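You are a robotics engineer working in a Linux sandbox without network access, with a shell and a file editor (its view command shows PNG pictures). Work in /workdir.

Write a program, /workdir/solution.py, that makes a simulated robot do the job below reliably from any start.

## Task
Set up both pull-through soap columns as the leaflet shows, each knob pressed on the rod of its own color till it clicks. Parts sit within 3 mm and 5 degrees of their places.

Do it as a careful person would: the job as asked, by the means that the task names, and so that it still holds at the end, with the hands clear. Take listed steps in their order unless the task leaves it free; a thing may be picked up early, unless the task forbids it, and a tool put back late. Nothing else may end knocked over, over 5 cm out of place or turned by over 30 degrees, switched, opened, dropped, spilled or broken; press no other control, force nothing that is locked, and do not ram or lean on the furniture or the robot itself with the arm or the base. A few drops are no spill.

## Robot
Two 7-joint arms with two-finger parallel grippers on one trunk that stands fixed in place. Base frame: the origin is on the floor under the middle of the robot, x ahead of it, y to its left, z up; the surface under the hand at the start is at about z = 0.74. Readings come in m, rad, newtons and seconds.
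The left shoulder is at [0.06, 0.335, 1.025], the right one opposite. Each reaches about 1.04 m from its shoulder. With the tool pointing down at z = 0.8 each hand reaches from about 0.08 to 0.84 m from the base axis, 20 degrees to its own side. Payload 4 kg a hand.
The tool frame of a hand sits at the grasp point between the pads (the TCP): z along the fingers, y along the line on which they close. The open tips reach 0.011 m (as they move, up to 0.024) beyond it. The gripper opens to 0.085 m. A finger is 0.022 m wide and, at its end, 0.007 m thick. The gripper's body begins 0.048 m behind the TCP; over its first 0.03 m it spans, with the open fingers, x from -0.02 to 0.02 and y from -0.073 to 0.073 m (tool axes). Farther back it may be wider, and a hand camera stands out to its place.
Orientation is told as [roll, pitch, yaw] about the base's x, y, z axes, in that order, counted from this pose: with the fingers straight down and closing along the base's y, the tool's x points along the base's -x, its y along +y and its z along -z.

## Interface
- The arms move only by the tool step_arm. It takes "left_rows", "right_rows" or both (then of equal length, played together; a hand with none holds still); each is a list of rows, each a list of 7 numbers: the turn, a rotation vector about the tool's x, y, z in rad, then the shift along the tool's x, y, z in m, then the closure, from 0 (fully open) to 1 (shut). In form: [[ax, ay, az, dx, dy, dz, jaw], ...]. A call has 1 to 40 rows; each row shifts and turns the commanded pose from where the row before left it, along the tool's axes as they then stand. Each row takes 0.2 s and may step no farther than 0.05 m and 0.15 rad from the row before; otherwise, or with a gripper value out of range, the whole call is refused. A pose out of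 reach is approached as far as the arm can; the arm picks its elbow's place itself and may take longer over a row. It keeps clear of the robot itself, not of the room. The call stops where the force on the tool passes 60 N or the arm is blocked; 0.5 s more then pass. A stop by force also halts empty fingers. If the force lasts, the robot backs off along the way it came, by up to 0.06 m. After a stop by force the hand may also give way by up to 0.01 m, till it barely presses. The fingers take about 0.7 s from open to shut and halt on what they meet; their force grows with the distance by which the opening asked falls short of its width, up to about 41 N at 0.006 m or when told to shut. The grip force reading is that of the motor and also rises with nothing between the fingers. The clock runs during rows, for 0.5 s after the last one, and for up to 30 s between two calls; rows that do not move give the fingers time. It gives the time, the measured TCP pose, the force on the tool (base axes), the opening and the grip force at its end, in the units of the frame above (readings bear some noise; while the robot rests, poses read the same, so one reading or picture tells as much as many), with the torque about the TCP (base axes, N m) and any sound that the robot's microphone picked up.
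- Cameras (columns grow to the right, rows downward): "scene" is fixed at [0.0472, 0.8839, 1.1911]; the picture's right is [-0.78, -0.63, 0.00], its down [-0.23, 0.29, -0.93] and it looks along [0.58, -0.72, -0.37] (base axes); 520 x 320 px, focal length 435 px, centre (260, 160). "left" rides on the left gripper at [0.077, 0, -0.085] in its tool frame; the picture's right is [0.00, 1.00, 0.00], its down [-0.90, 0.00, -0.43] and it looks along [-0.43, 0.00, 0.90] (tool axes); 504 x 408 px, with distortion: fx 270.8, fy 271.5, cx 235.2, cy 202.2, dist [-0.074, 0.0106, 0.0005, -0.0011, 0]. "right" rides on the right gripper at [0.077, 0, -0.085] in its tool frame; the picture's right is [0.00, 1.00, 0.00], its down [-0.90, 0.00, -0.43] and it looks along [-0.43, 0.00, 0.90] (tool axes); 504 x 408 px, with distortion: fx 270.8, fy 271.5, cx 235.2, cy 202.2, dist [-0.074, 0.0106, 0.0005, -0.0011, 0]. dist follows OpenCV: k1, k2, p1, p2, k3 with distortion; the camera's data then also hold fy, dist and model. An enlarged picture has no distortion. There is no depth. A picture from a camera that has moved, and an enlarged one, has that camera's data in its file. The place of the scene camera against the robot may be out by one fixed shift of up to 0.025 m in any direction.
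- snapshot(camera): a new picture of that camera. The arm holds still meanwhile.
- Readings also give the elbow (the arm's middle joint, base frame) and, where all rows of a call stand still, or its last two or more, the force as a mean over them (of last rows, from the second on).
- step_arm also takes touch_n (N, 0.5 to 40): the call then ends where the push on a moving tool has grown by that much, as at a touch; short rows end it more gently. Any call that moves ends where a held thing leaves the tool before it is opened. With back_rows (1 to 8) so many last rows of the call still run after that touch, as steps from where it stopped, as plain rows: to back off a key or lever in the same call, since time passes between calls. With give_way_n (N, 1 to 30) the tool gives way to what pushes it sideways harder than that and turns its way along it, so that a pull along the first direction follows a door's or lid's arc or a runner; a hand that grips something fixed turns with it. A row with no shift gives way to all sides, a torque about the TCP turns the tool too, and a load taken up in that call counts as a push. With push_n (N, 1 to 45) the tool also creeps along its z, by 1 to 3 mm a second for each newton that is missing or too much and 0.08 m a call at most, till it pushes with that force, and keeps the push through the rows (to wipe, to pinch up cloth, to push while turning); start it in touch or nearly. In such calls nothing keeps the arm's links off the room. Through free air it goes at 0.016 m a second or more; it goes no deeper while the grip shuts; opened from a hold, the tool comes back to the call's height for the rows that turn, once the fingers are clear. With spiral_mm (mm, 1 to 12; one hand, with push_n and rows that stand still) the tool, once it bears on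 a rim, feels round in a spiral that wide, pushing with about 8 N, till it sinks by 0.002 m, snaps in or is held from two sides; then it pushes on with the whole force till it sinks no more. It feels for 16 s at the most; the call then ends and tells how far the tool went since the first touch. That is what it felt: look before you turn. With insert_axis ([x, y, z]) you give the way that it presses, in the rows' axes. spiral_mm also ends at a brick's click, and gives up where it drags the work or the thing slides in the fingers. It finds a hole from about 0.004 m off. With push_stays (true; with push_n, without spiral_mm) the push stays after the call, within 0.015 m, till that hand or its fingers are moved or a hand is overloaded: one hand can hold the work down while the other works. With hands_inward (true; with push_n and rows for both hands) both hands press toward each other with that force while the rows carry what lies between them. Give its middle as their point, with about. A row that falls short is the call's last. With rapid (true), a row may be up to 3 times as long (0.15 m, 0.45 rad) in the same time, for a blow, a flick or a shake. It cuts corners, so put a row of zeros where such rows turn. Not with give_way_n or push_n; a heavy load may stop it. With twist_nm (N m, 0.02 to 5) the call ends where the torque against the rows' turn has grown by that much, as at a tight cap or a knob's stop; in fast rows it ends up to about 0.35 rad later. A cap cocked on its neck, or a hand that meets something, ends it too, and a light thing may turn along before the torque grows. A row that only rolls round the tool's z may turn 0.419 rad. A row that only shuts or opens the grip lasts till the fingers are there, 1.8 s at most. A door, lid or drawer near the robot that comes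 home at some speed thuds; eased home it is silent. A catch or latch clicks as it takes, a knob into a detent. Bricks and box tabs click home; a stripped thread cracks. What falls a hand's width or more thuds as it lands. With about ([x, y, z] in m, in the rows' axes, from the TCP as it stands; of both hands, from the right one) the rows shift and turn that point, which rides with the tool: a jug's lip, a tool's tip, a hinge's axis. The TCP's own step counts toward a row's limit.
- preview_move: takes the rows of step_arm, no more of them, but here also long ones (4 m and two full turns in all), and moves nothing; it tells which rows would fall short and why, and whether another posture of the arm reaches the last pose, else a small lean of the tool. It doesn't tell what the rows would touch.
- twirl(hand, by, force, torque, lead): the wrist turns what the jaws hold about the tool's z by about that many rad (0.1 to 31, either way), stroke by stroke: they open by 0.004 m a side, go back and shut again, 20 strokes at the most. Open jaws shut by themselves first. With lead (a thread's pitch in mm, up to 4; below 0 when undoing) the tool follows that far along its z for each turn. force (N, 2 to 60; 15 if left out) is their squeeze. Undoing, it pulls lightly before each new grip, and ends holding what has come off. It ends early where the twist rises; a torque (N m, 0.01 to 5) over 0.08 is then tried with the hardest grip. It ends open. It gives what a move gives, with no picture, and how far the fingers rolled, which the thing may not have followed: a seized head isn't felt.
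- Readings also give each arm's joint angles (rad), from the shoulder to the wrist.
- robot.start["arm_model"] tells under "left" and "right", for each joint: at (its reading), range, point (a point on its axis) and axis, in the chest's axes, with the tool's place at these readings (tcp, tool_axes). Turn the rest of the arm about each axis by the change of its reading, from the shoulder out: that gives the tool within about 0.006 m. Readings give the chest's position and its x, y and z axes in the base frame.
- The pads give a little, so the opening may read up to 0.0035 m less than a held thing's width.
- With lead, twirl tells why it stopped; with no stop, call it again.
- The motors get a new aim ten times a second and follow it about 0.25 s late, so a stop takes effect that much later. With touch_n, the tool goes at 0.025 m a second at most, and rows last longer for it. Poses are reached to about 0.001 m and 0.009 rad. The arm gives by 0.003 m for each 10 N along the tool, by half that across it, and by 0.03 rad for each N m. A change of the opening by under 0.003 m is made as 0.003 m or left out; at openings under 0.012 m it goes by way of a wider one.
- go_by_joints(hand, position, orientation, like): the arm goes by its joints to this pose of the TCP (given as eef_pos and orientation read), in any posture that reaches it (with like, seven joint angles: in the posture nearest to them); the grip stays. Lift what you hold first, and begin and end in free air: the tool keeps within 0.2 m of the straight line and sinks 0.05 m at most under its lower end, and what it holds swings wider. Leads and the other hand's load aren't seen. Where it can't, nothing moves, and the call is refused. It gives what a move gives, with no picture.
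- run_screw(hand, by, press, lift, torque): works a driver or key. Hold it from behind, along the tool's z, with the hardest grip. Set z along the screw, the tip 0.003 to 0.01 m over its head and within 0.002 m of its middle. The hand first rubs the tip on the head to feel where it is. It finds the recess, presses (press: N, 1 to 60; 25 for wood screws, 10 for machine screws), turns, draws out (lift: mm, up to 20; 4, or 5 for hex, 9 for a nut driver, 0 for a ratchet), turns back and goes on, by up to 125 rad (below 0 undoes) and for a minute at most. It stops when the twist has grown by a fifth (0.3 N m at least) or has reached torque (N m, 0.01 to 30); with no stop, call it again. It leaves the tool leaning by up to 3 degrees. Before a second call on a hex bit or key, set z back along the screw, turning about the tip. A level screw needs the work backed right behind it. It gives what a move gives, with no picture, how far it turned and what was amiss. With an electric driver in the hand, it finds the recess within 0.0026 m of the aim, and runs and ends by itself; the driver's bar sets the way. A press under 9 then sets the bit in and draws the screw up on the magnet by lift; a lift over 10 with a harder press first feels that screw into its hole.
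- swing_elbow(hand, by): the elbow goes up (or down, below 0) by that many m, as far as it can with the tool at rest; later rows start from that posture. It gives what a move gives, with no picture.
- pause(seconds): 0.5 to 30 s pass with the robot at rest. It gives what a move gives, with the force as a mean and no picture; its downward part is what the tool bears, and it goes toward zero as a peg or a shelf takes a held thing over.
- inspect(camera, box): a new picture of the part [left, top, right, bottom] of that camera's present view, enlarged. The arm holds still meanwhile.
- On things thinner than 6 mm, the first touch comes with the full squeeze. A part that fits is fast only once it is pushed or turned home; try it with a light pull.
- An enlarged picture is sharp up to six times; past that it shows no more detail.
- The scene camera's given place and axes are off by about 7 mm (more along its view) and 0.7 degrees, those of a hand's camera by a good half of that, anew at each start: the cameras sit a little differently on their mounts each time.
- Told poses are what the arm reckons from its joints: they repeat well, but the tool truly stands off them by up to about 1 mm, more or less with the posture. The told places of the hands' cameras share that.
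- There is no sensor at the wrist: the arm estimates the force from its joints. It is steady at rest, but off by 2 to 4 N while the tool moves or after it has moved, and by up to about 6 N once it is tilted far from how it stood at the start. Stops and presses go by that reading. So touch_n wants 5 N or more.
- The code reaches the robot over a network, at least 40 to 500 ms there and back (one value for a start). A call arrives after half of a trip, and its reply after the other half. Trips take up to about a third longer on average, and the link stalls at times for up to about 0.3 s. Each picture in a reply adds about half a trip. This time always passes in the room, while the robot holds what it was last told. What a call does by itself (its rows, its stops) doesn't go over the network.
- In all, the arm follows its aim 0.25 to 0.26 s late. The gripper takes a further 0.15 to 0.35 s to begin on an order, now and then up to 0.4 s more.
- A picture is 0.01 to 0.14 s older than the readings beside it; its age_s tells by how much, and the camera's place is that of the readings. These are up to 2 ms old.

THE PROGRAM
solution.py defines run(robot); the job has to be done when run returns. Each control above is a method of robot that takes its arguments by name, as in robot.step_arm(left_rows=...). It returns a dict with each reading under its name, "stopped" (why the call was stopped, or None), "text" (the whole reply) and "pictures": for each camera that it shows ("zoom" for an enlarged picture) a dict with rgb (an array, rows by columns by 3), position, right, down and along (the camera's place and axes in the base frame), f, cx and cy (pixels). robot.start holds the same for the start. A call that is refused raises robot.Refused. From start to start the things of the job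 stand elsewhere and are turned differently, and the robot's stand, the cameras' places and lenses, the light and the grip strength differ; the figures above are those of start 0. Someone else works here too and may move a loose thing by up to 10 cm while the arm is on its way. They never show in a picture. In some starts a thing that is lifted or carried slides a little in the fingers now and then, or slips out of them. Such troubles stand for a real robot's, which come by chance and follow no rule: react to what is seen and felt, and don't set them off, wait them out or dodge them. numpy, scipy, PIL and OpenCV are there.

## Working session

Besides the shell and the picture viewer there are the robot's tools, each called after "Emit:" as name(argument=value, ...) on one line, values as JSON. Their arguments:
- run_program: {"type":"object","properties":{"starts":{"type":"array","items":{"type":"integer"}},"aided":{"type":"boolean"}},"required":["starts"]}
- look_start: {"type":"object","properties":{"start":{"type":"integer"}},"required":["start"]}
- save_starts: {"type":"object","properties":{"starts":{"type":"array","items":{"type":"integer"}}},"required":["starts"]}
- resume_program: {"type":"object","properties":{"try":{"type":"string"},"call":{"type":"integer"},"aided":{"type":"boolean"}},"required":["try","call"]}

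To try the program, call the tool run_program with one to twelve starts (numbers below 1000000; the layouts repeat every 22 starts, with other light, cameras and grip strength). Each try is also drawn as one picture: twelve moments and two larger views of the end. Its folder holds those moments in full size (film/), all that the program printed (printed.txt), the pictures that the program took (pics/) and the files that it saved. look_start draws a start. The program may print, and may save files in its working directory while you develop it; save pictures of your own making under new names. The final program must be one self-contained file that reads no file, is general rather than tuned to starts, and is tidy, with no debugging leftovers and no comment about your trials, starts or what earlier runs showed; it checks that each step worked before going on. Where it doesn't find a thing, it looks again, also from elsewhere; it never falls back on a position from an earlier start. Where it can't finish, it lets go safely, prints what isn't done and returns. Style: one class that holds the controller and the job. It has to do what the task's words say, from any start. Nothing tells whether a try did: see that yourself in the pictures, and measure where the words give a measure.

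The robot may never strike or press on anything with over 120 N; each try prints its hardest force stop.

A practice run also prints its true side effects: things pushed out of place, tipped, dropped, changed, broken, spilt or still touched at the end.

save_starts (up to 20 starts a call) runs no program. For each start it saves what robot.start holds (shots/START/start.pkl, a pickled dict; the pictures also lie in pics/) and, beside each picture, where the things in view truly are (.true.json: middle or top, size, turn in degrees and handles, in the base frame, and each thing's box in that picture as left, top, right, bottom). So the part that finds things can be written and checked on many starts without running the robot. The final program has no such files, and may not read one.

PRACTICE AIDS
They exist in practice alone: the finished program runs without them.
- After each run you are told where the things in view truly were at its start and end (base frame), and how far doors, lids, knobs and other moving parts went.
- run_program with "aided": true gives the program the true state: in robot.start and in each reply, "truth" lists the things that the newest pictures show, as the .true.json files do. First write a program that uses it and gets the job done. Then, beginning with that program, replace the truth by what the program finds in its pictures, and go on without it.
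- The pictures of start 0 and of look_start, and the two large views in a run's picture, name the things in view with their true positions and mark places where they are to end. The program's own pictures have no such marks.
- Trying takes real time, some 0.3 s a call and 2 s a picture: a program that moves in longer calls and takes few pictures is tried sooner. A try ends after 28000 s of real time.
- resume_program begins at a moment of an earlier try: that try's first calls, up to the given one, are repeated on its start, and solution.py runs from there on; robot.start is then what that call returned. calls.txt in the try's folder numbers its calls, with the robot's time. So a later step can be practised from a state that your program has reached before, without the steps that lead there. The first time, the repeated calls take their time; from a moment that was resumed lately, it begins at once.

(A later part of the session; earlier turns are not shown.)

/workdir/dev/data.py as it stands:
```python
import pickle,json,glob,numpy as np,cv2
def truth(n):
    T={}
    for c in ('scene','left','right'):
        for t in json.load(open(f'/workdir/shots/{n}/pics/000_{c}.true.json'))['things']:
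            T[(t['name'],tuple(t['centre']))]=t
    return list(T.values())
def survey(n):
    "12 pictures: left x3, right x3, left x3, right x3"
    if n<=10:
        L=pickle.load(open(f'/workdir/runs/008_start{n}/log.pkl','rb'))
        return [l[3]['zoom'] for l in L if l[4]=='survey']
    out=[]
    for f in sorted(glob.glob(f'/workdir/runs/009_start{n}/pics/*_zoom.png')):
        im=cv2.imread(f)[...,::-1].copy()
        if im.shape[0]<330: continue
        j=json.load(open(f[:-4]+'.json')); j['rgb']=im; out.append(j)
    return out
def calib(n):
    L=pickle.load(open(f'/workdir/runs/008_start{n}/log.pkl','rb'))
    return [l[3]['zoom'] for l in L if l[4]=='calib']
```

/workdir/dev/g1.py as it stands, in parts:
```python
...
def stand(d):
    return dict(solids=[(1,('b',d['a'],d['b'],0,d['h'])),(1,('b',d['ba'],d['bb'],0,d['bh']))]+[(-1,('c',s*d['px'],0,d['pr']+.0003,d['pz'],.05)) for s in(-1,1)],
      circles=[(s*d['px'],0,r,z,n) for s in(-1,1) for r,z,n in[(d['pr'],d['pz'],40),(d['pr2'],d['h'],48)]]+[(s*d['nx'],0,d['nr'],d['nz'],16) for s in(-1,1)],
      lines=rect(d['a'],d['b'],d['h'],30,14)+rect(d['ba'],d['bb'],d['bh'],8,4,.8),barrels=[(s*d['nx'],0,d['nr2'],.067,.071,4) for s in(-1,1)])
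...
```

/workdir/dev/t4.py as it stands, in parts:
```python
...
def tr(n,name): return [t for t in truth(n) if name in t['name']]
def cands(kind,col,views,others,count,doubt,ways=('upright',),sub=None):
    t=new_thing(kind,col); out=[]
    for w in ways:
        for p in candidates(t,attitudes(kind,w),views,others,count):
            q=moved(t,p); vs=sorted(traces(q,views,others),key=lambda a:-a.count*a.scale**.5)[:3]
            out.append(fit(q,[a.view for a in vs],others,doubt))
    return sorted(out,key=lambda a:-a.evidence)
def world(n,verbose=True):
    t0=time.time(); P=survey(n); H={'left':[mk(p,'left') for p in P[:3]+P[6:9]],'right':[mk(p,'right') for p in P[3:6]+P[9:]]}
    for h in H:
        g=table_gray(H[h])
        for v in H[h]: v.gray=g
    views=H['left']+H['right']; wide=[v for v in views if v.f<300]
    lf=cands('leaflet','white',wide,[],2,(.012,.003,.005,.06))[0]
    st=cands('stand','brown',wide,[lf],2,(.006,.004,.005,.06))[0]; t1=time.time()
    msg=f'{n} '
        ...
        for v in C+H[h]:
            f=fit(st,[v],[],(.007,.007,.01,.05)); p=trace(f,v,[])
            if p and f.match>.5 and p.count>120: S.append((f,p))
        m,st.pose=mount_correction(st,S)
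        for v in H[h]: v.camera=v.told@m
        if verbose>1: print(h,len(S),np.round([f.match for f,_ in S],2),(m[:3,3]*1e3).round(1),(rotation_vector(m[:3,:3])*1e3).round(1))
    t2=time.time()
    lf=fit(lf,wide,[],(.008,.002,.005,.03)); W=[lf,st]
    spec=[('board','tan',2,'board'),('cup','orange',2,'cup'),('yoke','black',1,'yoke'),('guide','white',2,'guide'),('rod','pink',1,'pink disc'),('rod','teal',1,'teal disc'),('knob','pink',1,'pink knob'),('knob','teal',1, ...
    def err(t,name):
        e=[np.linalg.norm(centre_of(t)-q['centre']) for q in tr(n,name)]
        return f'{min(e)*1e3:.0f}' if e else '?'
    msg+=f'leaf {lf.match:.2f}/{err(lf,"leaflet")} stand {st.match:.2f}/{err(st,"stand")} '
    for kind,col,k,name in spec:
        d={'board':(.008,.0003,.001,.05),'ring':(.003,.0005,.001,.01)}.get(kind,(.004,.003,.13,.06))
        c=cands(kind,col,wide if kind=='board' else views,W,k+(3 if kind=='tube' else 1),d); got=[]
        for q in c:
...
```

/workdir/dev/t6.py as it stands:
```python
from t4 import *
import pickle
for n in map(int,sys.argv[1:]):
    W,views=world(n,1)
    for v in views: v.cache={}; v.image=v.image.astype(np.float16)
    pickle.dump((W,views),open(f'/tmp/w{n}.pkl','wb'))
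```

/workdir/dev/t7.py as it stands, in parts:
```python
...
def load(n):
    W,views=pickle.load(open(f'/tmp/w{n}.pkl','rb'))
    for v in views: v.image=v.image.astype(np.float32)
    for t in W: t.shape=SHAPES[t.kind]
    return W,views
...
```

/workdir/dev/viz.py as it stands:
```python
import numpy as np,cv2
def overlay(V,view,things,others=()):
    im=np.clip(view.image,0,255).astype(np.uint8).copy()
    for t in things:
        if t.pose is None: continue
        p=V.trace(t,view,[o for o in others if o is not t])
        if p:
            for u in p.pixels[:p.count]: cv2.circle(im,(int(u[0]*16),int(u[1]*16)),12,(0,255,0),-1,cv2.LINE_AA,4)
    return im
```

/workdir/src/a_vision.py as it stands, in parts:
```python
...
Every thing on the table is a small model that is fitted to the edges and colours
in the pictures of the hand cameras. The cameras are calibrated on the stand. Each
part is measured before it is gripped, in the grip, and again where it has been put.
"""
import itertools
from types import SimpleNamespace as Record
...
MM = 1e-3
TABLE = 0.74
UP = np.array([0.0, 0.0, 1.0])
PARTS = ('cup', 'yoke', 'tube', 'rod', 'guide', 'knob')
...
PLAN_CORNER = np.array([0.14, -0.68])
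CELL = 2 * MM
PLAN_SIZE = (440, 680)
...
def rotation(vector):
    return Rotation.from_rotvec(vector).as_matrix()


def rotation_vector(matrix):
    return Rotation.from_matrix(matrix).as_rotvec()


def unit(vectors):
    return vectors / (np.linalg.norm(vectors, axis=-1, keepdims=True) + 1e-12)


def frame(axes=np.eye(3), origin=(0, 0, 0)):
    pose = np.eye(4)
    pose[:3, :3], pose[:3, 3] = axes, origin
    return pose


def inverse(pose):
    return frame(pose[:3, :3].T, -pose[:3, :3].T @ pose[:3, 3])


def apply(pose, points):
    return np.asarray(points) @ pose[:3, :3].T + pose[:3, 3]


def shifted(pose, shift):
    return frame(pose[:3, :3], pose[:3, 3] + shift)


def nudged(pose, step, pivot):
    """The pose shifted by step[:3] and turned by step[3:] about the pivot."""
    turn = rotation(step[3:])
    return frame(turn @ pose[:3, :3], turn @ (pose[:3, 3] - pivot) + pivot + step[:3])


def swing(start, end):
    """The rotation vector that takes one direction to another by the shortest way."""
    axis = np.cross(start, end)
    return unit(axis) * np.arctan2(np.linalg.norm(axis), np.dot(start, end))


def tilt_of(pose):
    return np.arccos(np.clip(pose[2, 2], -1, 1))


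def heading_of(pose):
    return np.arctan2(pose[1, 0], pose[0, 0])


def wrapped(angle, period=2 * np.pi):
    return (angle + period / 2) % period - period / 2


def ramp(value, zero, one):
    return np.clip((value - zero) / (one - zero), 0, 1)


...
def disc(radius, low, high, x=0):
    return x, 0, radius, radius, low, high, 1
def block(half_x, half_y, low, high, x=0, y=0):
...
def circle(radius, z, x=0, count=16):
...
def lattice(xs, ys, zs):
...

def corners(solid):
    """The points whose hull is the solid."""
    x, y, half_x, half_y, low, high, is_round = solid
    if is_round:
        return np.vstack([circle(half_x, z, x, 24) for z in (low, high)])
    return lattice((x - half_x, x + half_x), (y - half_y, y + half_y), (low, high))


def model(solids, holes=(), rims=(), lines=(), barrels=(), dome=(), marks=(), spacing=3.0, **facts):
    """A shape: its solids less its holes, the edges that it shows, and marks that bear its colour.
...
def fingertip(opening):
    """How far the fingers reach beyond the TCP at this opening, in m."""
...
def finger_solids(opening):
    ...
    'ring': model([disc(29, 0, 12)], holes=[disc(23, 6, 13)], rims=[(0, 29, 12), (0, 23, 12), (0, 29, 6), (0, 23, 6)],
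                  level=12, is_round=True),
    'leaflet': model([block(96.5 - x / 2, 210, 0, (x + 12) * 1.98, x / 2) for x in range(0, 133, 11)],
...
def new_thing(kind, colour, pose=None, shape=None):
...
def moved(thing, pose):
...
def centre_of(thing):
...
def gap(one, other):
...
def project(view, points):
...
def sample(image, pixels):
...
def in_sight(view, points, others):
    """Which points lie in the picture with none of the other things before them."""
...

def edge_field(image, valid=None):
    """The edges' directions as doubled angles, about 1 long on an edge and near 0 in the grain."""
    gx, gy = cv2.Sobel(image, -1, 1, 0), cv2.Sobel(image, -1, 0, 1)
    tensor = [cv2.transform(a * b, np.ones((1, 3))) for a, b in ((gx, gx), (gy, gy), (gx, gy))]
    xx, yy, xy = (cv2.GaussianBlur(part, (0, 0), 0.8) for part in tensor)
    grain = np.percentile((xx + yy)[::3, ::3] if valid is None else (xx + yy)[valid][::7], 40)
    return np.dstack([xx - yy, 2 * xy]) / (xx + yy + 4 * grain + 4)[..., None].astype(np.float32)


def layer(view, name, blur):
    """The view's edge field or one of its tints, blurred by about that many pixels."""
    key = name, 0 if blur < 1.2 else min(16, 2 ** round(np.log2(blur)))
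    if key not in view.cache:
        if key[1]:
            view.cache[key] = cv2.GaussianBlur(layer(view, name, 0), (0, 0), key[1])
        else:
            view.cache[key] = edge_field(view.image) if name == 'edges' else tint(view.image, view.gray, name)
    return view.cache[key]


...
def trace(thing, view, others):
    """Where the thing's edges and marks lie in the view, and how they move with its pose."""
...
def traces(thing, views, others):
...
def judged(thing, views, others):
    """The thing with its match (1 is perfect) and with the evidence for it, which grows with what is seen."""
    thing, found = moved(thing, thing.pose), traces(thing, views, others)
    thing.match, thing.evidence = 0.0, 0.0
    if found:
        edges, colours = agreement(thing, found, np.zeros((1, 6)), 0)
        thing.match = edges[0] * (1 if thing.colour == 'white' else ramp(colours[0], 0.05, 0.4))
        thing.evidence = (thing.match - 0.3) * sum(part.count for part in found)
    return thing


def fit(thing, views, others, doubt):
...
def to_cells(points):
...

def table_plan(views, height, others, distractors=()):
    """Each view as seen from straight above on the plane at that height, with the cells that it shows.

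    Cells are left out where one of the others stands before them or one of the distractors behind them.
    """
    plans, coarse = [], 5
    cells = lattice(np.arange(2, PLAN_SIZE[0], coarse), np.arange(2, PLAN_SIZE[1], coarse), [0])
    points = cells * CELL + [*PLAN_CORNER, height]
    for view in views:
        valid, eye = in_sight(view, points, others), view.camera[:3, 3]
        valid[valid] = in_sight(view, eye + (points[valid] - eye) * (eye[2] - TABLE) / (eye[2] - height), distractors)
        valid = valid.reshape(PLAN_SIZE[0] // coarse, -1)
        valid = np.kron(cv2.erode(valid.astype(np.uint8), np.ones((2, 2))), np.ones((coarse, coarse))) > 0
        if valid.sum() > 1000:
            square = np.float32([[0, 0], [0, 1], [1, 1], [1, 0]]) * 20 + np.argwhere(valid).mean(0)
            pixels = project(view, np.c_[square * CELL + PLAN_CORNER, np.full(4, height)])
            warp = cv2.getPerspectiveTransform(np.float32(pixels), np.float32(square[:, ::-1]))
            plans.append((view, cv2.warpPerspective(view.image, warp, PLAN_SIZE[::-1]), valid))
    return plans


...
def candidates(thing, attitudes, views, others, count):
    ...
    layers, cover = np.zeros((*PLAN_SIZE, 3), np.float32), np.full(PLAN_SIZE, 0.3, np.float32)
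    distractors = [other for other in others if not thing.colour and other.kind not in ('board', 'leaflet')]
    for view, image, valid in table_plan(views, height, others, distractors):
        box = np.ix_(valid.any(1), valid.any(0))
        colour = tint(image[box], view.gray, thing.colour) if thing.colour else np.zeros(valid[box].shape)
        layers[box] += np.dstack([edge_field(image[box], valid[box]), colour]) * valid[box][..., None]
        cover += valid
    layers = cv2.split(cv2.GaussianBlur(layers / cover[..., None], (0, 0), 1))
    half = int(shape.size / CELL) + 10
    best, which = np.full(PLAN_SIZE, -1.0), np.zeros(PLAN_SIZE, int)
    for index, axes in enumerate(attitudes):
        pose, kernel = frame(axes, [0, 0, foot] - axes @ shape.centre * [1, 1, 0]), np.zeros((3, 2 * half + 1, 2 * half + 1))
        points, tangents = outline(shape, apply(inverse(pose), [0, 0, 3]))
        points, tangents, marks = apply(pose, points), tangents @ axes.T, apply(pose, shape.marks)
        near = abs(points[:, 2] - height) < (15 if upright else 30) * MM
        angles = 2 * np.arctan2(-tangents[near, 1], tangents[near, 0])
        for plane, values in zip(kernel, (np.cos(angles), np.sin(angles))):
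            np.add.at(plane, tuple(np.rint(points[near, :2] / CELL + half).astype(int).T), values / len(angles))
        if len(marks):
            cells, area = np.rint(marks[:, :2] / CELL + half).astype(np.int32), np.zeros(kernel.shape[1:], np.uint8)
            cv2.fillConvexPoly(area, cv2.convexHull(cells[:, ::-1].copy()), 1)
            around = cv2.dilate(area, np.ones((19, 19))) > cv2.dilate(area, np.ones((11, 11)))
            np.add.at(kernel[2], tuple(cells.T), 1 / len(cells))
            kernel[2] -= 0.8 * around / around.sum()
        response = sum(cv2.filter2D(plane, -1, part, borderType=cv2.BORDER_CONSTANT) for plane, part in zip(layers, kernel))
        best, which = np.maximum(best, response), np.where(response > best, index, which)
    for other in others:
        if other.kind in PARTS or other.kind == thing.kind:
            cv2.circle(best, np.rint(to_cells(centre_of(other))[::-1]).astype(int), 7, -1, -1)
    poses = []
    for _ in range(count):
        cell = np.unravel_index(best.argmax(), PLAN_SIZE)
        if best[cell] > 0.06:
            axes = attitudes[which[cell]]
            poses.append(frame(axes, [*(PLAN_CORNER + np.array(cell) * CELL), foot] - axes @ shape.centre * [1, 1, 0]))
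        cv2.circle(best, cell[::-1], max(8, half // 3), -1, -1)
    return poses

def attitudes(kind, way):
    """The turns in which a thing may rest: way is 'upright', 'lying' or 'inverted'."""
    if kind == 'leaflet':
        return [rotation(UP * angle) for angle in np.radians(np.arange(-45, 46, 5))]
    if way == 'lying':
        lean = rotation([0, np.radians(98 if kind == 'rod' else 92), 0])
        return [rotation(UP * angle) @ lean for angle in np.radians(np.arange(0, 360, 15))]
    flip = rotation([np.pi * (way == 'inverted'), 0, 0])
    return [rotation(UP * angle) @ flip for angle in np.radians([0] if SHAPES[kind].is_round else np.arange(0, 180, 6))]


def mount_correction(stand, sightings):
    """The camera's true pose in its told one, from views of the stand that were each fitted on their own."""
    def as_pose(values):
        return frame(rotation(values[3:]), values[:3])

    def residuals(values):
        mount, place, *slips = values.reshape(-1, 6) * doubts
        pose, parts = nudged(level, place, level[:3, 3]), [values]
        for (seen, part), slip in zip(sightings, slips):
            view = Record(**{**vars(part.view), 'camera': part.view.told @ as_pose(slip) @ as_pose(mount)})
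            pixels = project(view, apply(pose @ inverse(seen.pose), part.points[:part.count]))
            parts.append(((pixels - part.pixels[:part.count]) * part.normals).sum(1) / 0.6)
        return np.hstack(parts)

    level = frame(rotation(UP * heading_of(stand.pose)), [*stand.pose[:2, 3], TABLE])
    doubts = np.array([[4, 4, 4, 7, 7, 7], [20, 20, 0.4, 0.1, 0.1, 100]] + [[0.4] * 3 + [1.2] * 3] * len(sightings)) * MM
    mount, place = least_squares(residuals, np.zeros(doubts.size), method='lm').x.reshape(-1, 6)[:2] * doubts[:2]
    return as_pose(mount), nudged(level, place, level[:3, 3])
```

View /workdir/dev/m.png

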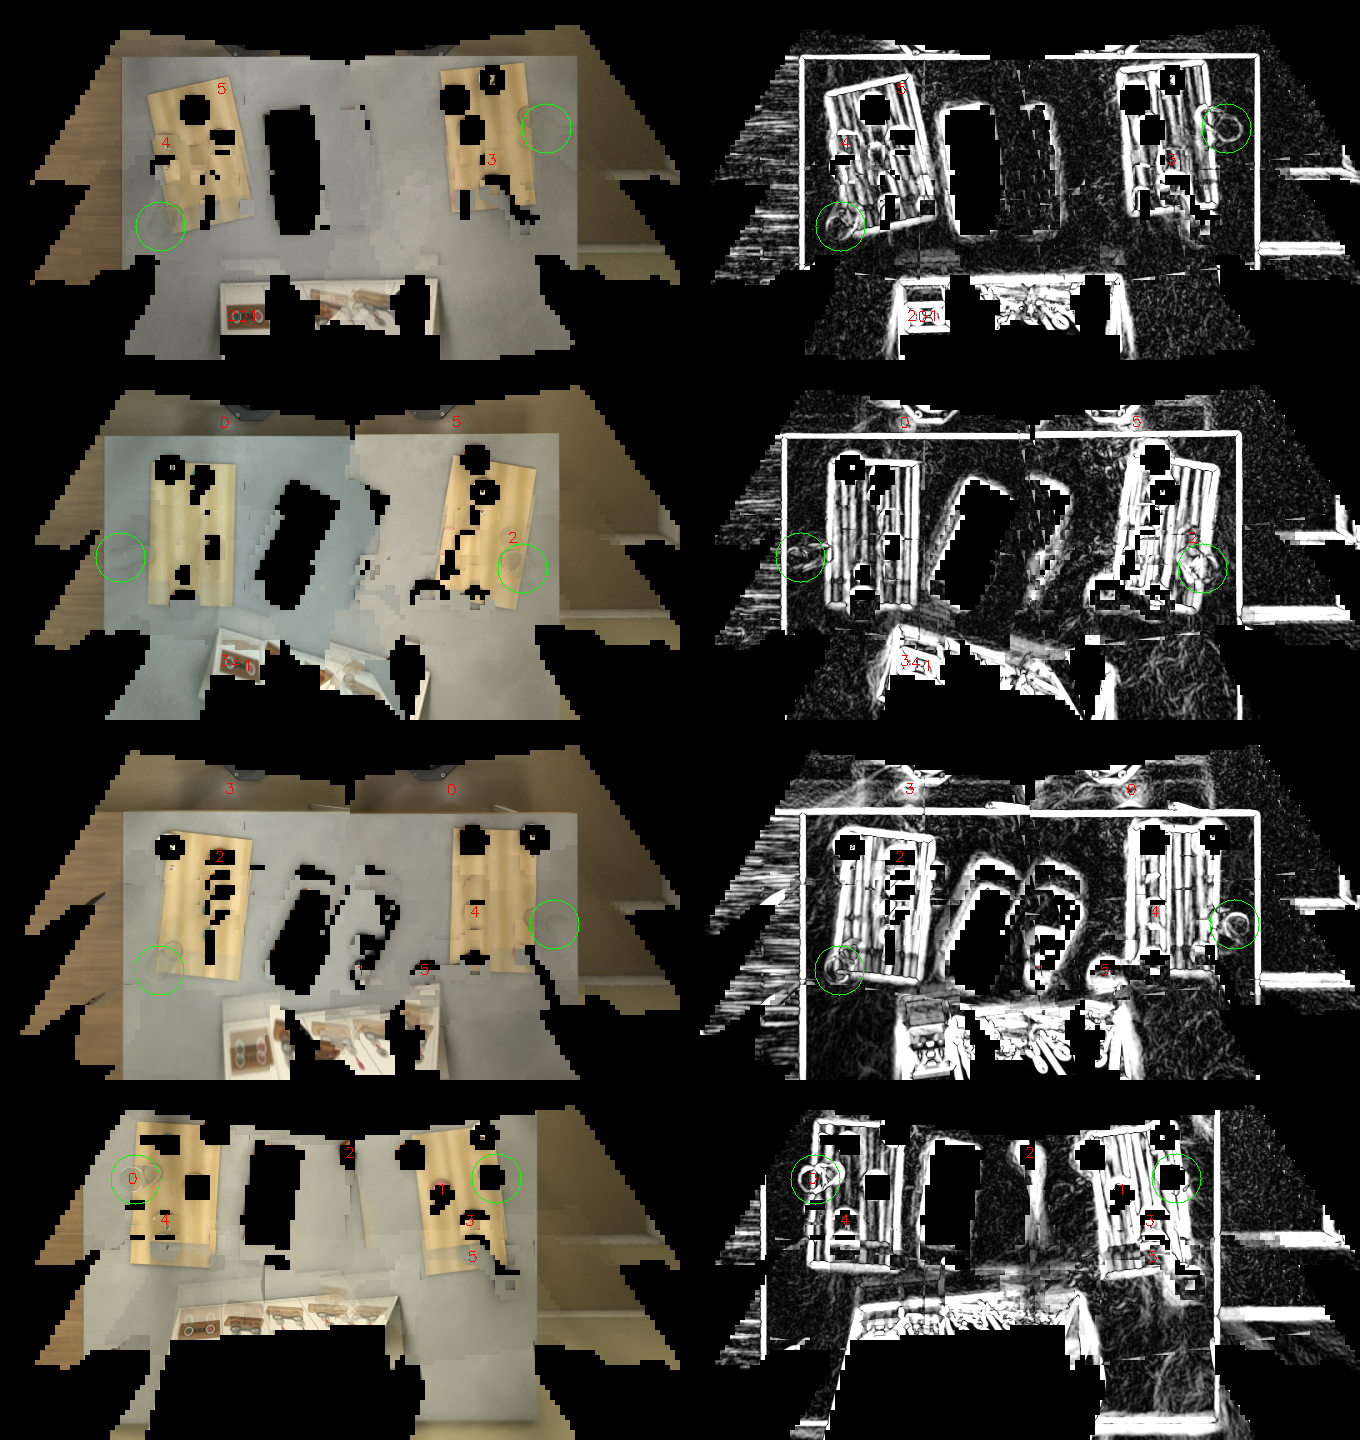

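```bash
cd /workdir && python - <<'E'
s=open('src/a_vision.py').read()
def rep(a,b,n=1):
    global s
    assert s.count(a)>=1,a
    s=s.replace(a,b)
def between(a,b,new):
    global s
    i=s.index(a); j=s.index(b,i); s=s[:i]+new+s[j:]
between("def edge_field(","def layer(",'''def edge_field(image):
    """The directions of sharp edges as doubled angles: about 1 long on an edge, near 0 in grain and soft shade."""
    detail = image - cv2.GaussianBlur(image, (0, 0), 3)
    gx, gy = cv2.Sobel(detail, -1, 1, 0), cv2.Sobel(detail, -1, 0, 1)
    xx, yy, xy = (cv2.GaussianBlur(cv2.transform(a * b, np.ones((1, 3))), (0, 0), 0.7)
                  for a, b in ((gx, gx), (gy, gy), (gx, gy)))
    energy = xx + yy
    grain = float(np.percentile(energy[::3, ::3], 40))
    scale = np.maximum(energy, 0.15 * cv2.dilate(energy, np.ones((7, 7)))) + 3 * grain + 4
    return np.dstack([xx - yy, 2 * xy]) / scale[..., None]


''')
between("def table_plan(","    half = int(shape.size / CELL)",'''def plan_pixels(view, height):
    """Where the plan's cells lie in the view, on the plane at that height."""
    return project(view, np.dstack([*(np.indices(PLAN_SIZE) * CELL + PLAN_CORNER[:, None, None]), np.full(PLAN_SIZE, height)]))


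def silhouettes(view, things, grow):
    """The pixels that these things cover, and so many more around them."""
    mask = np.zeros(view.image.shape[:2], np.uint8)
    for thing in things:
        for solid in thing.shape.solids:
            pixels = project(view, apply(thing.pose, corners(solid * [*[1 / MM] * 6, 1]) * MM))
            cv2.fillConvexPoly(mask, cv2.convexHull(np.rint(np.clip(pixels, -2e4, 2e4)).astype(np.int32)), 1)
    return cv2.dilate(mask, np.ones((2 * grow + 1, 2 * grow + 1))) > 0


def unexplained(view, things):
    """The view without what the hand and the known things account for."""
    solid = [thing for thing in things if thing.kind != 'board']
    free = ~silhouettes(view, solid + view.blockers, 3)
    rims = np.zeros(free.shape, bool)
    for board in things:
        if board.kind == 'board':
            area = silhouettes(view, [board], 2)
            rims |= area & (cv2.erode(area.astype(np.uint8), np.ones((11, 11))) == 0)
    cache = {('edges', 0): layer(view, 'edges', 0) * (free & ~rims)[..., None]}
    return Record(**{**vars(view), 'cache': cache, 'free': free})


def table_gray(views):
    """The colour of the bare table top in these views."""
    colours = []
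    for view in views:
        points = lattice(np.arange(0.35, 0.7, 0.01), np.arange(-0.5, 0.5, 0.01), [TABLE])
        colours.extend(sample(view.image, project(view, points[in_sight(view, points, [])])[None])[0])
    colours = np.array(colours)
    return np.median(colours[(np.ptp(colours, axis=1) < 0.28 * colours.max(1)) & (colours.max(1) > 50)], 0)


def table_plan(views, height, colour):
    """The views' edge fields and their tint of that colour, laid over each other on the plane at that height."""
    layers, cover = np.zeros((*PLAN_SIZE, 3), np.float32), np.full(PLAN_SIZE, 0.5, np.float32)
    for view in views:
        pixels = plan_pixels(view, height)
        valid = ((pixels > 2) & (pixels < np.array(view.image.shape[1::-1]) - 3)).all(2)
        valid &= sample(view.free.astype(np.float32), pixels) > 0.5
        field = sample(layer(view, 'edges', 0), pixels)[valid]
        angle = np.arctan2(field[:, 1], field[:, 0]) / 2
        across = [(np.gradient(pixels, axis=axis)[valid] * np.c_[np.cos(angle), np.sin(angle)]).sum(1) for axis in (0, 1)]
        angle, strength = 2 * np.arctan2(across[1], across[0]), np.hypot(*field.T)
        tone = sample(layer(view, colour, 0), pixels)[valid] if colour else 0 * angle
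        layers[valid] += np.c_[strength * np.cos(angle), strength * np.sin(angle), tone]
        cover += valid
    return cv2.split(cv2.GaussianBlur(layers / cover[..., None], (0, 0), 0.7))


def candidates(thing, attitudes, views, count):
    """The likeliest poses of the thing anywhere on the table, each with one of the given attitudes."""
    shape, upright = thing.shape, attitudes[0][2, 2] > 0.9
    foot = TABLE + (4 * MM if thing.kind in PARTS else 0) - (shape.hull @ attitudes[0][2]).min()
    height = foot + (shape.level * MM if upright else shape.centre @ attitudes[0][2])
    layers = table_plan(views, height, thing.colour)
''')
rep("angles = 2 * np.arctan2(-tangents[near, 1], tangents[near, 0])","angles = 2 * np.arctan2(tangents[near, 0], -tangents[near, 1])")
between("    for other in others:\n        if other.kind in PARTS or","    poses = []","")
rep("""                  level=12, is_round=True),""","""                  marks=circle(26, 12, count=32), level=12, is_round=True),""")
rep("thing.match = edges[0] * (1 if thing.colour == 'white' else ramp(colours[0], 0.05, 0.4))","thing.match, thing.tone = edges[0] * ramp(colours[0], 0.05, 0.4), colours[0]")
rep("corners(solid * [*[1 / MM] * 6, 1]) * MM","corners(solid)")
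open('src/a_vision.py','w').write(s)
s=open('dev/t4.py').read()
between("def cands(","def world(",'''def pick(q,views,others,k=4):
    out=[]
    for a in sorted(traces(q,views,others),key=lambda a:-a.share*a.scale**.5):
        if all(np.linalg.norm(a.view.camera[:3,3]-b.camera[:3,3])>.01 for b in out): out.append(a.view)
    return out[:k]
def cands(kind,col,views,others,count,doubt,ways=('upright',),sub=None):
    t=new_thing(kind,col); out=[]; U=[unexplained(v,others) for v in views]
    for w in ways:
        for p in candidates(t,attitudes(kind,w),U,count):
            q=moved(t,p); out.append(fit(q,pick(q,U,others,3),others,doubt))
    return sorted(out,key=lambda a:-a.evidence)
''')
rep("('ring',None,2,None)","('ring','brown',2,None)")
open('dev/t4.py','w').write(s)
E
export OMP_NUM_THREADS=1 OPENBLAS_NUM_THREADS=1; (python dev/t6.py 0 1 2 3 4 5 6 7 8 9 10 > /tmp/a.txt 2>&1 & python dev/t6.py 11 12 13 14 15 16 17 18 19 20 21 > /tmp/b.txt 2>&1; wait); cat /tmp/a.txt /tmp/b.txt | sed 's/0\././g'
```

```text
0 leaf .93/? stand .76/1 bo .83/4 .70/4 (.49) cu .91/2 .90/2 yo .80/2 (.39) gu .76/2 .57/2 (.00) ro .57/8 (.06) ro .61/3 (.06) kn .69/1 (.00) kn .89/1 (.00) ri .83 .42 (.00) tu .61/4 .46/7 (.25)  3+1+10s
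1 leaf .92/? stand .78/2 bo .90/4 .71/4 (.34) cu .92/2 .89/2 yo .85/2 (.35) gu .75/2 .83/4 (.00) ro .70/6 (.00) ro .73/2 (.00) kn .51/3 (.00) kn .60/3 ri .86 .82 (.00) tu .57/1 .42/5 (.30)  3+1+10s
2 leaf .93/13 stand .87/1 bo .83/4 .85/4 (.62) cu .96/1 .87/2 yo .84/1 (.48) gu .78/2 .77/1 (.00) ro .59/2 (.00) ro .76/6 (.00) kn .68/5 (.00) kn .77/2 ri .87 .88 (.00) tu .68/2 .70/1 (.22)  3+1+10s
3 leaf .93/? stand .82/1 bo .81/4 .66/4 (.49) cu .89/2 .86/2 yo .74/3 (.20) gu .73/3 .63/1 (.00) ro .70/1 (.00) ro .75/2 (.00) kn .74/2 (.00) kn .96/2 (.00) ri .84 .74 (.00) tu .65/3 .58/2 (.30)  2+1+9s
4 leaf .91/? stand .77/1 bo .74/3 .79/4 (.43) cu .87/1 .88/7 yo .73/1 (.35) gu .83/2 .70/1 (.00) ro .53/2 (.00) ro .68/1 (.00) kn .78/0 (.00) kn .61/4 ri .79 .77 (.26) tu .51/1 .49/1 (.11)  2+1+9s
5 leaf .92/? stand .61/1 bo .83/4 .60/4 (.52) cu .72/2 .93/1 yo .85/1 (.00) gu .76/2 .77/8 (.04) ro .61/9 (.00) ro .57/1 (.00) kn .60/2 (.00) kn .87/1 (.00) ri .76 .41 (.14) tu .54/2 .59/9 (.29)  2+1+10s
6 leaf .95/? stand .81/2 bo .88/4 .82/4 (.54) cu .80/1 .85/1 yo .81/1 (.00) gu .71/1 .78/3 (.00) ro .75/2 (.00) ro .72/2 (.09) kn .80/2 (.00) kn .93/2 (.00) ri .81 .49 (.00) tu .67/5 .58/1 (.39)  3+1+12s
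7 leaf .93/14 stand .79/1 bo .74/4 .49/63 (.05) cu .88/1 .82/2 yo .67/1 (.46) gu .61/1 .77/1 (.06) ro .72/1 (.00) ro .75/1 (.00) kn .77/1 (.00) kn .92/2 (.00) ri .42 .00 (.00) tu .49/1 .40/3 (.38)  3+1+11s
8 leaf .93/10 stand .85/1 bo .83/4 .80/3 (.38) cu .93/2 .89/1 yo .87/1 (.46) gu .75/2 .74/1 (.00) ro .75/2 (.00) ro .79/2 (.00) kn .69/7 (.00) kn .91/2 (.00) ri .88 .89 (.16) tu .73/1 .71/1 (.26)  3+1+10s
9 leaf .90/? stand .77/2 bo .76/5 .78/4 (.42) cu .88/3 .82/1 (.00) yo .77/2 (.00) gu .71/2 .86/4 (.00) ro .57/5 (.00) ro .67/2 (.00) kn .77/3 (.00) kn .87/3 (.00) ri .77 .73 (.00) tu .45/2 .42/3 (.14)  3+1+11s
10 leaf .92/? stand .73/2 bo .85/4 .70/4 (.48) cu .66/3 .93/1 yo .82/1 (.33) gu .72/2 .77/3 (.01) ro .71/2 (.00) ro .58/2 (.00) kn .71/5 (.00) kn .61/4 ri .83 .83 (.00) tu .80/2 .68/1 (.16)  3+1+9s
11 leaf .92/? stand .67/3 bo .72/4 .69/4 (.51) cu .74/7 .87/3 yo .71/3 (.32) gu .79/4 .73/3 (.00) ro .57/1 (.00) ro .68/5 (.00) kn .74/4 (.00) kn .91/5 (.00) ri .79 .74 (.00) tu .61/3 .28/248 (.26)  3+0+11s
12 leaf .91/15 stand .76/4 bo .81/6 .83/5 (.50) cu .90/2 .76/3 yo .84/3 (.45) gu .87/4 .75/3 (.00) ro .75/5 (.00) ro .80/4 (.00) kn .46/6 (.00) kn .71/6 ri .87 .84 (.00) tu .66/4 .52/3 (.25)  3+1+10s
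13 leaf .90/? stand .76/4 bo .87/5 .69/5 (.47) cu .95/5 .90/4 yo .87/5 (.34) gu .84/8 .75/9 (.00) ro .71/6 (.00) ro .62/3 (.00) kn .66/4 (.00) kn .95/4 (.00) ri .83 .47 (.00) tu .66/5 .61/4 (.34)  2+0+9s
14 leaf .88/? stand .81/1 bo .82/4 .76/5 (.49) cu .87/4 .88/6 (.00) yo .75/4 (.44) gu .74/5 .72/0 (.00) ro .65/4 (.00) ro .75/1 (.00) kn .65/1 (.00) kn .95/1 (.00) ri .79 .50 (.00) tu .69/2 .67/4 (.24)  3+0+9s
15 leaf .83/? stand .70/8 bo .84/8 .77/4 (.50) cu .86/2 .84/8 (.00) yo .82/4 (.45) gu .72/3 .78/6 (.00) ro .57/4 (.00) ro .77/8 (.00) kn .69/7 (.00) kn .95/8 (.00) ri .85 .77 (.00) tu .57/7 .56/3 (.11)  2+0+9s
16 leaf .86/? stand .78/6 bo .85/6 .74/4 (.39) cu .96/5 .86/2 yo .77/3 (.55) gu .71/6 .66/3 (.00) ro .62/6 (.00) ro .74/4 (.00) kn .67/12 (.00) kn .96/6 (.00) ri .79 .75 (.00) tu .54/4 .57/8 (.29)  3+0+11s
17 leaf .95/14 stand .72/5 bo .80/5 .70/3 (.44) cu .88/4 .86/2 (.00) yo .84/5 (.25) gu .59/3 .74/4 (.00) ro .66/3 (.00) ro .78/5 (.00) kn .82/4 (.00) kn .49/5 ri .83 .80 (.00) tu .69/4 .79/5 (.17)  3+0+11s
18 leaf .92/? stand .75/3 bo .80/5 .76/4 (.49) cu .92/3 .90/2 (.00) yo .77/2 (.33) gu .77/3 .78/9 (.00) ro .72/2 (.00) ro .75/3 (.00) kn .63/4 (.00) kn .64/3 ri .84 .37 (.25) tu .58/3 .55/2 (.29)  3+1+11s
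19 leaf .86/10 stand .78/5 bo .81/5 .71/6 (.45) cu .72/8 .86/5 (.00) yo .87/10 (.27) gu .79/5 .85/7 (.00) ro .63/10 (.00) ro .83/5 (.00) kn .73/4 (.00) kn .79/5 ri .82 .41 (.00) tu .68/9 .61/5 (.47)  3+0+10s
20 leaf .87/? stand .83/5 bo .75/4 .74/5 (.36) cu .93/3 .88/5 (.00) yo .76/3 (.32) gu .73/3 .80/8 (.00) ro .68/3 (.00) ro .70/4 (.00) kn .66/5 (.00) kn .78/5 (.00) ri .81 .71 (.00) tu .50/5 .62/6 (.23)  3+0+10s
21 leaf .89/? stand .83/2 bo .79/5 .74/3 (.50) cu .70/2 .87/4 yo .79/3 (.30) gu .75/3 .79/9 (.00) ro .74/12 (.00) ro .60/2 (.00) kn .79/2 (.00) kn .84/3 (.00) ri .82 .84 (.00) tu .67/3 .54/9 (.39)  3+0+10s
```

```bash
cd /workdir && python -c "
import pickle
s=pickle.load(open('shots/0/start.pkl','rb'))
print([ (j['range'],j['point']) for j in s['arm_model']['left']['joints']] if 'joints' in s['arm_model']['left'] else s['arm_model']['left'])
print({k:v for k,v in s['pictures']['left'].items() if k!='rgb'})
print(sorted(s))
L=pickle.load(open('runs/007_start3/log.pkl','rb'))
print([l[2]['text'] for l in L if l[0]=='step_arm'][-6])
print(sorted(L[-6][2]))
"; df -h /workdir | tail -1
```

```text
{'at': [-0.00995, 0.33371, -0.65677, 1.4659, 0.20351, 1.41302, 2.49058], 'range': [[-3.05433, 3.05433], [-2.19911, 2.19911], [-3.05433, 3.05433], [0.03491, 2.53073], [-3.05433, 3.05433], [-2.04204, 2.04204], [-3.05433, 3.05433]], 'point': [[0.06, 0.33, -0.1284], [0.0599, 0.3354, 0.0], [0.1288, 0.3424, 0.1988], [0.1941, 0.338, 0.3988], [0.3539, 0.208, 0.367], [0.4369, 0.1443, 0.3501], [0.4365, 0.1443, 0.1827]], 'axis': [[0.0, 0.0, -1.0], [-0.0099, 1.0, 0.0], [0.3275, 0.0032, 0.9448], [0.5691, 0.7976, -0.2], [0.7844, -0.5995, -0.159], [0.6072, 0.7946, -0.0005], [-0.0019, 0.0008, -1.0]], 'slides': [False, False, False, False, False, False, False], 'tcp': [0.4362, 0.1444,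 0.0406], 'tool_axes': [[-1.0, 0.0015, 0.0019], [0.0015, 1.0, 0.0008], [-0.0019, 0.0008, -1.0]]}
{'position': array([0.3596, 0.1451, 1.1504]), 'right': array([0.001 , 1.    , 0.0017]), 'down': array([ 0.9036, -0.0016,  0.4283]), 'along': array([ 0.4283,  0.001 , -0.9036]), 'f': 270.8, 'cx': 235.2, 'cy': 202.2, 'fy': 271.5, 'dist': array([-0.074 ,  0.0106,  0.0005, -0.0011,  0.    ]), 'model': 'radial', 'age_s': 0.025}
['arm_model', 'chest axes', 'chest position', 'clock', 'left_eef_pos', 'left_elbow', 'left_grasp_force', 'left_joint angles', 'left_orientation', 'left_width', 'left_wrist_force', 'left_wrist_torque', 'pictures', 'right_eef_pos', 'right_elbow', 'right_grasp_force', 'right_joint angles', 'right_orientation', 'right_width', 'right_wrist_force', 'right_wrist_torque', 'stopped', 'text']
clock: 51.9
left_eef_pos: [0.3935, 0.3552, 0.7692]
left_orientation: [0.0, 0.0, -3.14]
left_wrist_force: [-3.6, -0.5, 15.6]
left_mean force: [-3.68, -0.61, 15.52]
left_wrist_torque: [-0.03, -0.37, 0.07]
left_width: 0.0556
left_grasp_force: 38.4
left_joint angles: [-0.065, 0.583, 0.021, 2.227, -0.035, 0.332, 0.113]
left_elbow: [0.291, 0.3501, 1.3762]
right_eef_pos: [0.3499, -0.5003, 1.0503]
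right_orientation: [-0.002, -0.003, -0.998]
right_wrist_force: [-1.0, -0.1, 0.0]
right_mean force: [-0.97, -0.03, -0.07]
right_wrist_torque: [0.02, 0.03, -0.21]
right_width: 0.0852
right_grasp_force: 0.0
right_joint angles: [-1.553, 0.253, -1.255, 1.74, 0.253, 1.326, 2.389]
right_elbow: [0.0521, -0.43, 1.4341]
left joints allow a turn about the tool's z of: [4.189, -4.363]
chest position: [-0.0002, -0.0001, 1.0248]
chest axes: [[1.0, 0.0, 0.0002], [0.0, 1.0, 0.0001], [-0.0002, -0.0001, 1.0]]
['1.69 times; it has an f, cx and cy of its own', 'arm_model', 'chest axes', 'chest position', 'clock', "left joints allow a turn about the tool's z of", 'left_eef_pos', 'left_elbow', 'left_grasp_force', 'left_joint angles', 'left_mean force', 'left_orientation', 'left_width', 'left_wrist_force', 'left_wrist_torque', 'pictures', "right joints allow a turn about the tool's z of", 'right_eef_pos', 'right_elbow', 'right_grasp_force', 'right_joint angles', 'right_mean force', 'right_orientation', 'right_width', 'right_wrist_force', 'right_wrist_torque', 'stopped', 'stopped in row 12 (left hand)', 'text']
/dev/vda        252G  2.2G   79G   3% /
```

```bash
cd /workdir && python - <<'E'
s=open('src/a_vision.py').read()
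def rep(a,b,n=1):
    global s
    assert s.count(a)>=1,a
    s=s.replace(a,b)
rep("thing.match, thing.tone = edges[0] * ramp(colours[0], 0.05, 0.4), colours[0]","thing.match = edges[0] * ramp(colours[0], 0.05, 0.4)")
rep('''def mount_correction(''','''def clearest(thing, views, others, count):
    """The views, each from a place of its own, that show the thing best."""
    chosen = []
    for part in sorted(traces(thing, views, others), key=lambda part: -part.share * np.sqrt(part.scale)):
        if all(np.linalg.norm(part.view.camera[:3, 3] - view.camera[:3, 3]) > 0.01 for view in chosen):
            chosen.append(part.view)
    return chosen[:count]


def other_attitudes(thing):
    """The thing at its present place in every way in which it could rest there."""
    turns = [np.eye(3)]
    if thing.shape.is_round:
        turns += [rotation(0.3 * axis) for axis in circle(1, 0, count=4)]
    else:
        turns = [rotation(UP * (heading_of(thing.pose) + angle)) for angle in (-0.12, 0, 0.12)]
    if thing.kind == 'knob':
        turns += attitudes('knob', 'lying')[::3]
    if thing.kind in ('cup', 'guide', 'knob'):
        turns += attitudes(thing.kind, 'inverted')
    anchor = UP * thing.shape.level * MM if thing.kind in ('tube', 'rod') else thing.shape.centre
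    return [moved(thing, frame(axes, apply(thing.pose, anchor) - axes @ anchor)) for axes in turns]


def levelled(pose):
    return frame(rotation(UP * heading_of(pose)), [*pose[:2, 3], TABLE])


def mount_correction(''')
rep("level = frame(rotation(UP * heading_of(stand.pose)), [*stand.pose[:2, 3], TABLE])","level = levelled(stand.pose)")
open('src/a_vision.py','w').write(s)
E
cat > src/b_job.py <<'E'


# ---------------------------------------------------------------- the arms and the room that they need

DOWN = np.diag([-1.0, 1.0, -1.0])
FULL_OPENING = 0.085
CRUISE = TABLE + 0.19  # an empty hand travels no lower than this, above whatever may have been moved
SURVEY_HEIGHT = TABLE + 0.29
WRIST_SOLIDS = [disc(42, -175, -95), disc(47, -330, -175), block(34, 22, -120, -72, x=73),
                block(26, 45, -185, -140, x=66), block(11, 25, -135, -88, x=-51)]


def tool_pose(state):
    """The pose for a state (x, y, z, lean about x, lean about y, heading)."""
    return frame(rotation([*state[3:5], 0]) @ rotation(UP * state[5]) @ DOWN, state[:3])


def bearing(arm, point):
    return np.arctan2(point[1] - arm.shoulder[1], point[0] - arm.shoulder[0])


def tool_state(arm, pose, roll=2.7):
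    """The state for a pose, with the heading counted so that the wrist's roll is near the given one."""
    lean, outward = swing(-UP, pose[:3, 2]), bearing(arm, apply(pose, -0.309 * UP))
    heading = heading_of(rotation(-lean) @ pose[:3, :3] @ DOWN)
    middle = outward + arm.side * roll
    return np.array([*pose[:3, 3], *lean[:2], middle + wrapped(heading - middle)])


def strain(arm, pose):
    """How near the pose brings the arm to its limits: 0 is easy and 1 is out of reach."""
    upper, fore = 0.4208, 0.3143
    wrist = apply(pose, -0.309 * UP) - arm.shoulder
    distance = np.linalg.norm(wrist)
    slope = np.arcsin(wrist[2] / distance) - np.arccos(np.clip((fore ** 2 + distance ** 2 - upper ** 2) / (2 * fore * distance), -1, 1))
    bend = np.arccos(np.clip((np.cos(slope) * unit(wrist * [1, 1, 0]) + np.sin(slope) * UP) @ pose[:3, 2], -1, 1))
    return max(ramp(distance, 0.68, 0.727), ramp(distance, 0.30, 0.255), ramp(bend, 1.8, 2.0))


def roll_of(arm, pose):
    return arm.side * (tool_state(arm, pose)[5] - bearing(arm, apply(pose, -0.309 * UP)))


def surface(solids, spacing):
    """Points all over the solids, at most so many m apart."""
    points = []
    for x, y, half_x, half_y, low, high, is_round in solids:
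        xs, ys, zs = (np.linspace(a, b, int((b - a) / spacing) + 2)
                      for a, b in ((x - half_x, x + half_x), (y - half_y, y + half_y), (low, high)))
        if is_round:
            points += [circle(radius, z, x, int(7 * radius / spacing) + 4) for z in zs
                       for radius in (np.arange(half_x, 0, -spacing) if z in (low, high) else [half_x])]
        else:
            points += [lattice(xs[[0, -1]], ys, zs), lattice(xs, ys[[0, -1]], zs), lattice(xs, ys, zs[[0, -1]])]
    return np.unique(np.vstack(points), axis=0)


@functools.lru_cache
def hand_cloud(*openings):
    """Points on the fingertips and on the rest of the hand at these openings, in the tool's frame."""
    fingers = [model(finger_solids(opening)).solids for opening in openings]
    return (surface(np.vstack([solids[:2] for solids in fingers]), 4 * MM),
            surface(np.vstack([solids[2:] for solids in fingers] + [model(WRIST_SOLIDS).solids]), 15 * MM))


def relief(things):
    """Height maps of the things, widened by 2, 8 and 16 mm."""
    heights = np.full(PLAN_SIZE, TABLE, np.float32)
    pieces = [apply(thing.pose, corners(solid)) for thing in things for solid in thing.shape.solids]
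    for piece in sorted(pieces, key=lambda piece: piece[:, 2].max()):
        cv2.fillConvexPoly(heights, cv2.convexHull(np.rint(to_cells(piece)[:, ::-1]).astype(np.int32)), piece[:, 2].max())
    tight, loose, wide = (cv2.dilate(heights, cv2.getStructuringElement(cv2.MORPH_ELLIPSE, (size, size))) for size in (3, 9, 17))
    return Record(tight=tight, loose=loose, wide=wide)


def clearance(poses, cloud, heights):
    """For each pose, the least height of the cloud's points over the map."""
    poses = np.asarray(poses)
    points = cloud @ poses[:, :3, :3].transpose(0, 2, 1) + poses[:, None, :3, 3]
    cells = np.clip(np.rint(to_cells(points)).astype(int), 0, np.array(PLAN_SIZE) - 1)
    return (points[..., 2] - heights[cells[..., 0], cells[..., 1]]).min(1)


def crowding(poses, openings, ground, least):
    """For each pose, a cost for how little room the hand has; infinite where it does not fit."""
    tips, rest = hand_cloud(*openings)
    fits = (clearance(poses, tips, ground.tight) > least) & (clearance(poses, rest, ground.loose) > 3 * MM)
    cost = 0.6 * (clearance(poses, tips, ground.loose) < least) + 0.4 * (clearance(poses, rest, ground.wide) < 8 * MM)
    return np.where(fits, cost, np.inf)


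def route(arm, start, end, cloud, ground, floor):
    """Three legs (up, across and down) between two states that keep the cloud off everything, or None."""
    span = (end - start)[:2]
    is_short = np.linalg.norm(span) < 0.06 and np.abs(end - start)[3:].max() < 0.4
    heights, margin = (ground.loose, 5 * MM) if is_short else (ground.wide, 14 * MM)
    share = np.linspace(0, 1, 4 + int(np.linalg.norm(span) / 0.01 + np.abs(end - start)[3:].max() / 0.1))
    options = []
    for bend in (0,) if is_short else (0, -0.07, 0.07, -0.14, 0.14):
        line = start + share[:, None] * (end - start)
        line[:, :2] += bend * np.sin(np.pi * share)[:, None] * unit(span[::-1] * [-1, 1])
        lack = margin - clearance([tool_pose(state) for state in line], cloud, heights)
        height = max([0 if is_short else floor, *(line[:, 2] + lack)[lack > 0]])
        line[:, 2] = np.interp(share, (0, 1), np.maximum((start[2], end[2]), height))
        if all(strain(arm, tool_pose(state)) < 1 for state in line[2::3]):
            options.append((line[:, 2].mean() + 0.25 * abs(bend), [np.array([start, line[0]]), line, np.array([line[-1], end])]))
    return min(options, key=lambda option: option[0])[1] if options else None


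def paced(states, shift, turn):
    """Poses along the states, eased at both ends, at most that shift and that turn apart."""
    steps = np.diff(states, axis=0)
    effort = np.r_[0, np.cumsum(np.maximum(np.linalg.norm(steps[:, :3], axis=1) / shift,
                                           (np.linalg.norm(steps[:, 3:5], axis=1) + abs(steps[:, 5])) / turn))]
    if effort[-1] < 1e-3:
        return []
    share = np.linspace(0, 1, int(1.3 * effort[-1]) + 2)[1:]
    share -= 0.3 * np.sin(2 * np.pi * share) / (2 * np.pi)
    return [tool_pose(np.array([np.interp(at * effort[-1], effort, column) for column in states.T])) for at in share]


def straight(start, end, shift):
    """Poses on the straight line to the end, at most that shift apart."""
    turn, way = rotation_vector(end[:3, :3] @ start[:3, :3].T), end[:3, 3] - start[:3, 3]
    count = 1 + int(max(np.linalg.norm(way) / shift, np.linalg.norm(turn) / 0.1))
    return [nudged(start, np.r_[way, turn] * (index + 1) / count, start[:3, 3]) for index in range(count)]


def as_rows(start, poses, jaw):
    steps = [inverse(before) @ after for before, after in zip([start, *poses], poses)]
    return [[*map(float, rotation_vector(step[:3, :3])), *map(float, step[:3, 3]), float(jaw)] for step in steps]


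def apart(one, other):
    """The distance and the angle between two poses."""
    return np.linalg.norm(one[:3, 3] - other[:3, 3]), np.linalg.norm(rotation_vector(one[:3, :3] @ other[:3, :3].T))


# ---------------------------------------------------------------- the job

# In mm. width: between the pads; tips, top: the lowest and the highest place for the pads on the standing part;
# waist: where the lying part is gripped. Over the stand's foot, seat: where the part's foot ends;
# entries: where it first meets a hole or a pin, and of which part; aside: a step back to see past the held part.
HANDLING = {
    'cup': Record(width=59.4, tips=9, top=20, waist=12, seat=18, entries=[(24, None)], aside=0),
    'yoke': Record(width=24.1, tips=1.8, top=9, waist=5, seat=66, entries=[(75, None)], aside=0),
    'tube': Record(width=51.6, tips=66, top=90, waist=66, seat=22, entries=[(75, 'yoke'), (38, 'cup')], aside=0),
    'rod': Record(width=8, tips=101, top=126, waist=62, seat=22, entries=[(112, 'tube')], aside=30),
    'guide': Record(width=56, tips=3.5, top=15, waist=10, seat=106, entries=[(148, 'rod'), (112, 'tube')], aside=45),
    'knob': Record(width=25, tips=5, top=17, waist=13, seat=133, entries=[(148, 'rod')], aside=20),
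}
POCKET = 64 * MM

# The leaflet's order: (part, colour, pocket), where pocket 1 is the left one.
ORDER = [('cup', 'orange', -1), ('cup', 'orange', 1), ('yoke', 'black', 0), ('tube', None, 1), ('tube', None, -1),
         ('rod', 'teal', -1), ('rod', 'pink', 1), ('guide', 'white', 1), ('guide', 'white', -1),
         ('knob', 'teal', -1), ('knob', 'pink', 1)]

# How far a pose may be off: sideways, in height, in tilt and in heading.
DOUBT = {'leaflet': (0.012, 0.002, 0.004, 0.05), 'stand': (0.006, 0.001, 0.002, 0.05),
         'board': (0.008, 0.0003, 0.001, 0.05), 'ring': (0.003, 0.0005, 0.001, 0.01)}
LOOSE_DOUBT = (0.004, 0.003, 0.13, 0.06)
SEATED_DOUBT = (0.0015, 0.0006, 0.008, 0.02)
FOUND, CONVINCING = 0.38, 0.62  # matches at which a thing counts as seen, and as seen beyond doubt


def is_lying(pose):
    return tilt_of(pose) > 0.9


def grips(part):
    """Ways to hold the part, as (cost, the tool's pose in the part's frame, the opening before the grip)."""
    facts, options = HANDLING[part.kind], []
    width = facts.width * MM
    leans = (50, 58, 66, 90) if is_lying(part.pose) else (0, 12, 22, 30)
    for lean, sign, higher, room in itertools.product(np.radians(leans), (1, -1), (0, 2, 4), (17, 9)):
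        if (lean or sign > 0) and (higher < 3 or part.kind != 'yoke'):
            axes = rotation([0, sign * lean, 0]) @ DOWN
            if is_lying(part.pose):
                height, depth = facts.waist, (12 if part.kind == 'tube' else 4.5) - higher / 2
            else:
                tips = facts.tips + higher + 11 * np.sin(lean)
                height = max(tips, (tips + facts.top) / 2)
                depth = (height - tips) / np.cos(lean)
            origin = UP * height * MM + axes[:, 2] * (depth * MM - fingertip(width))
            options.append((2.5 * lean + 0.25 * higher + 0.7 * (room < 10), frame(axes, origin), width + room * MM))
    return sorted(options, key=lambda option: option[0])


def spun(pose, hold, tool, count):
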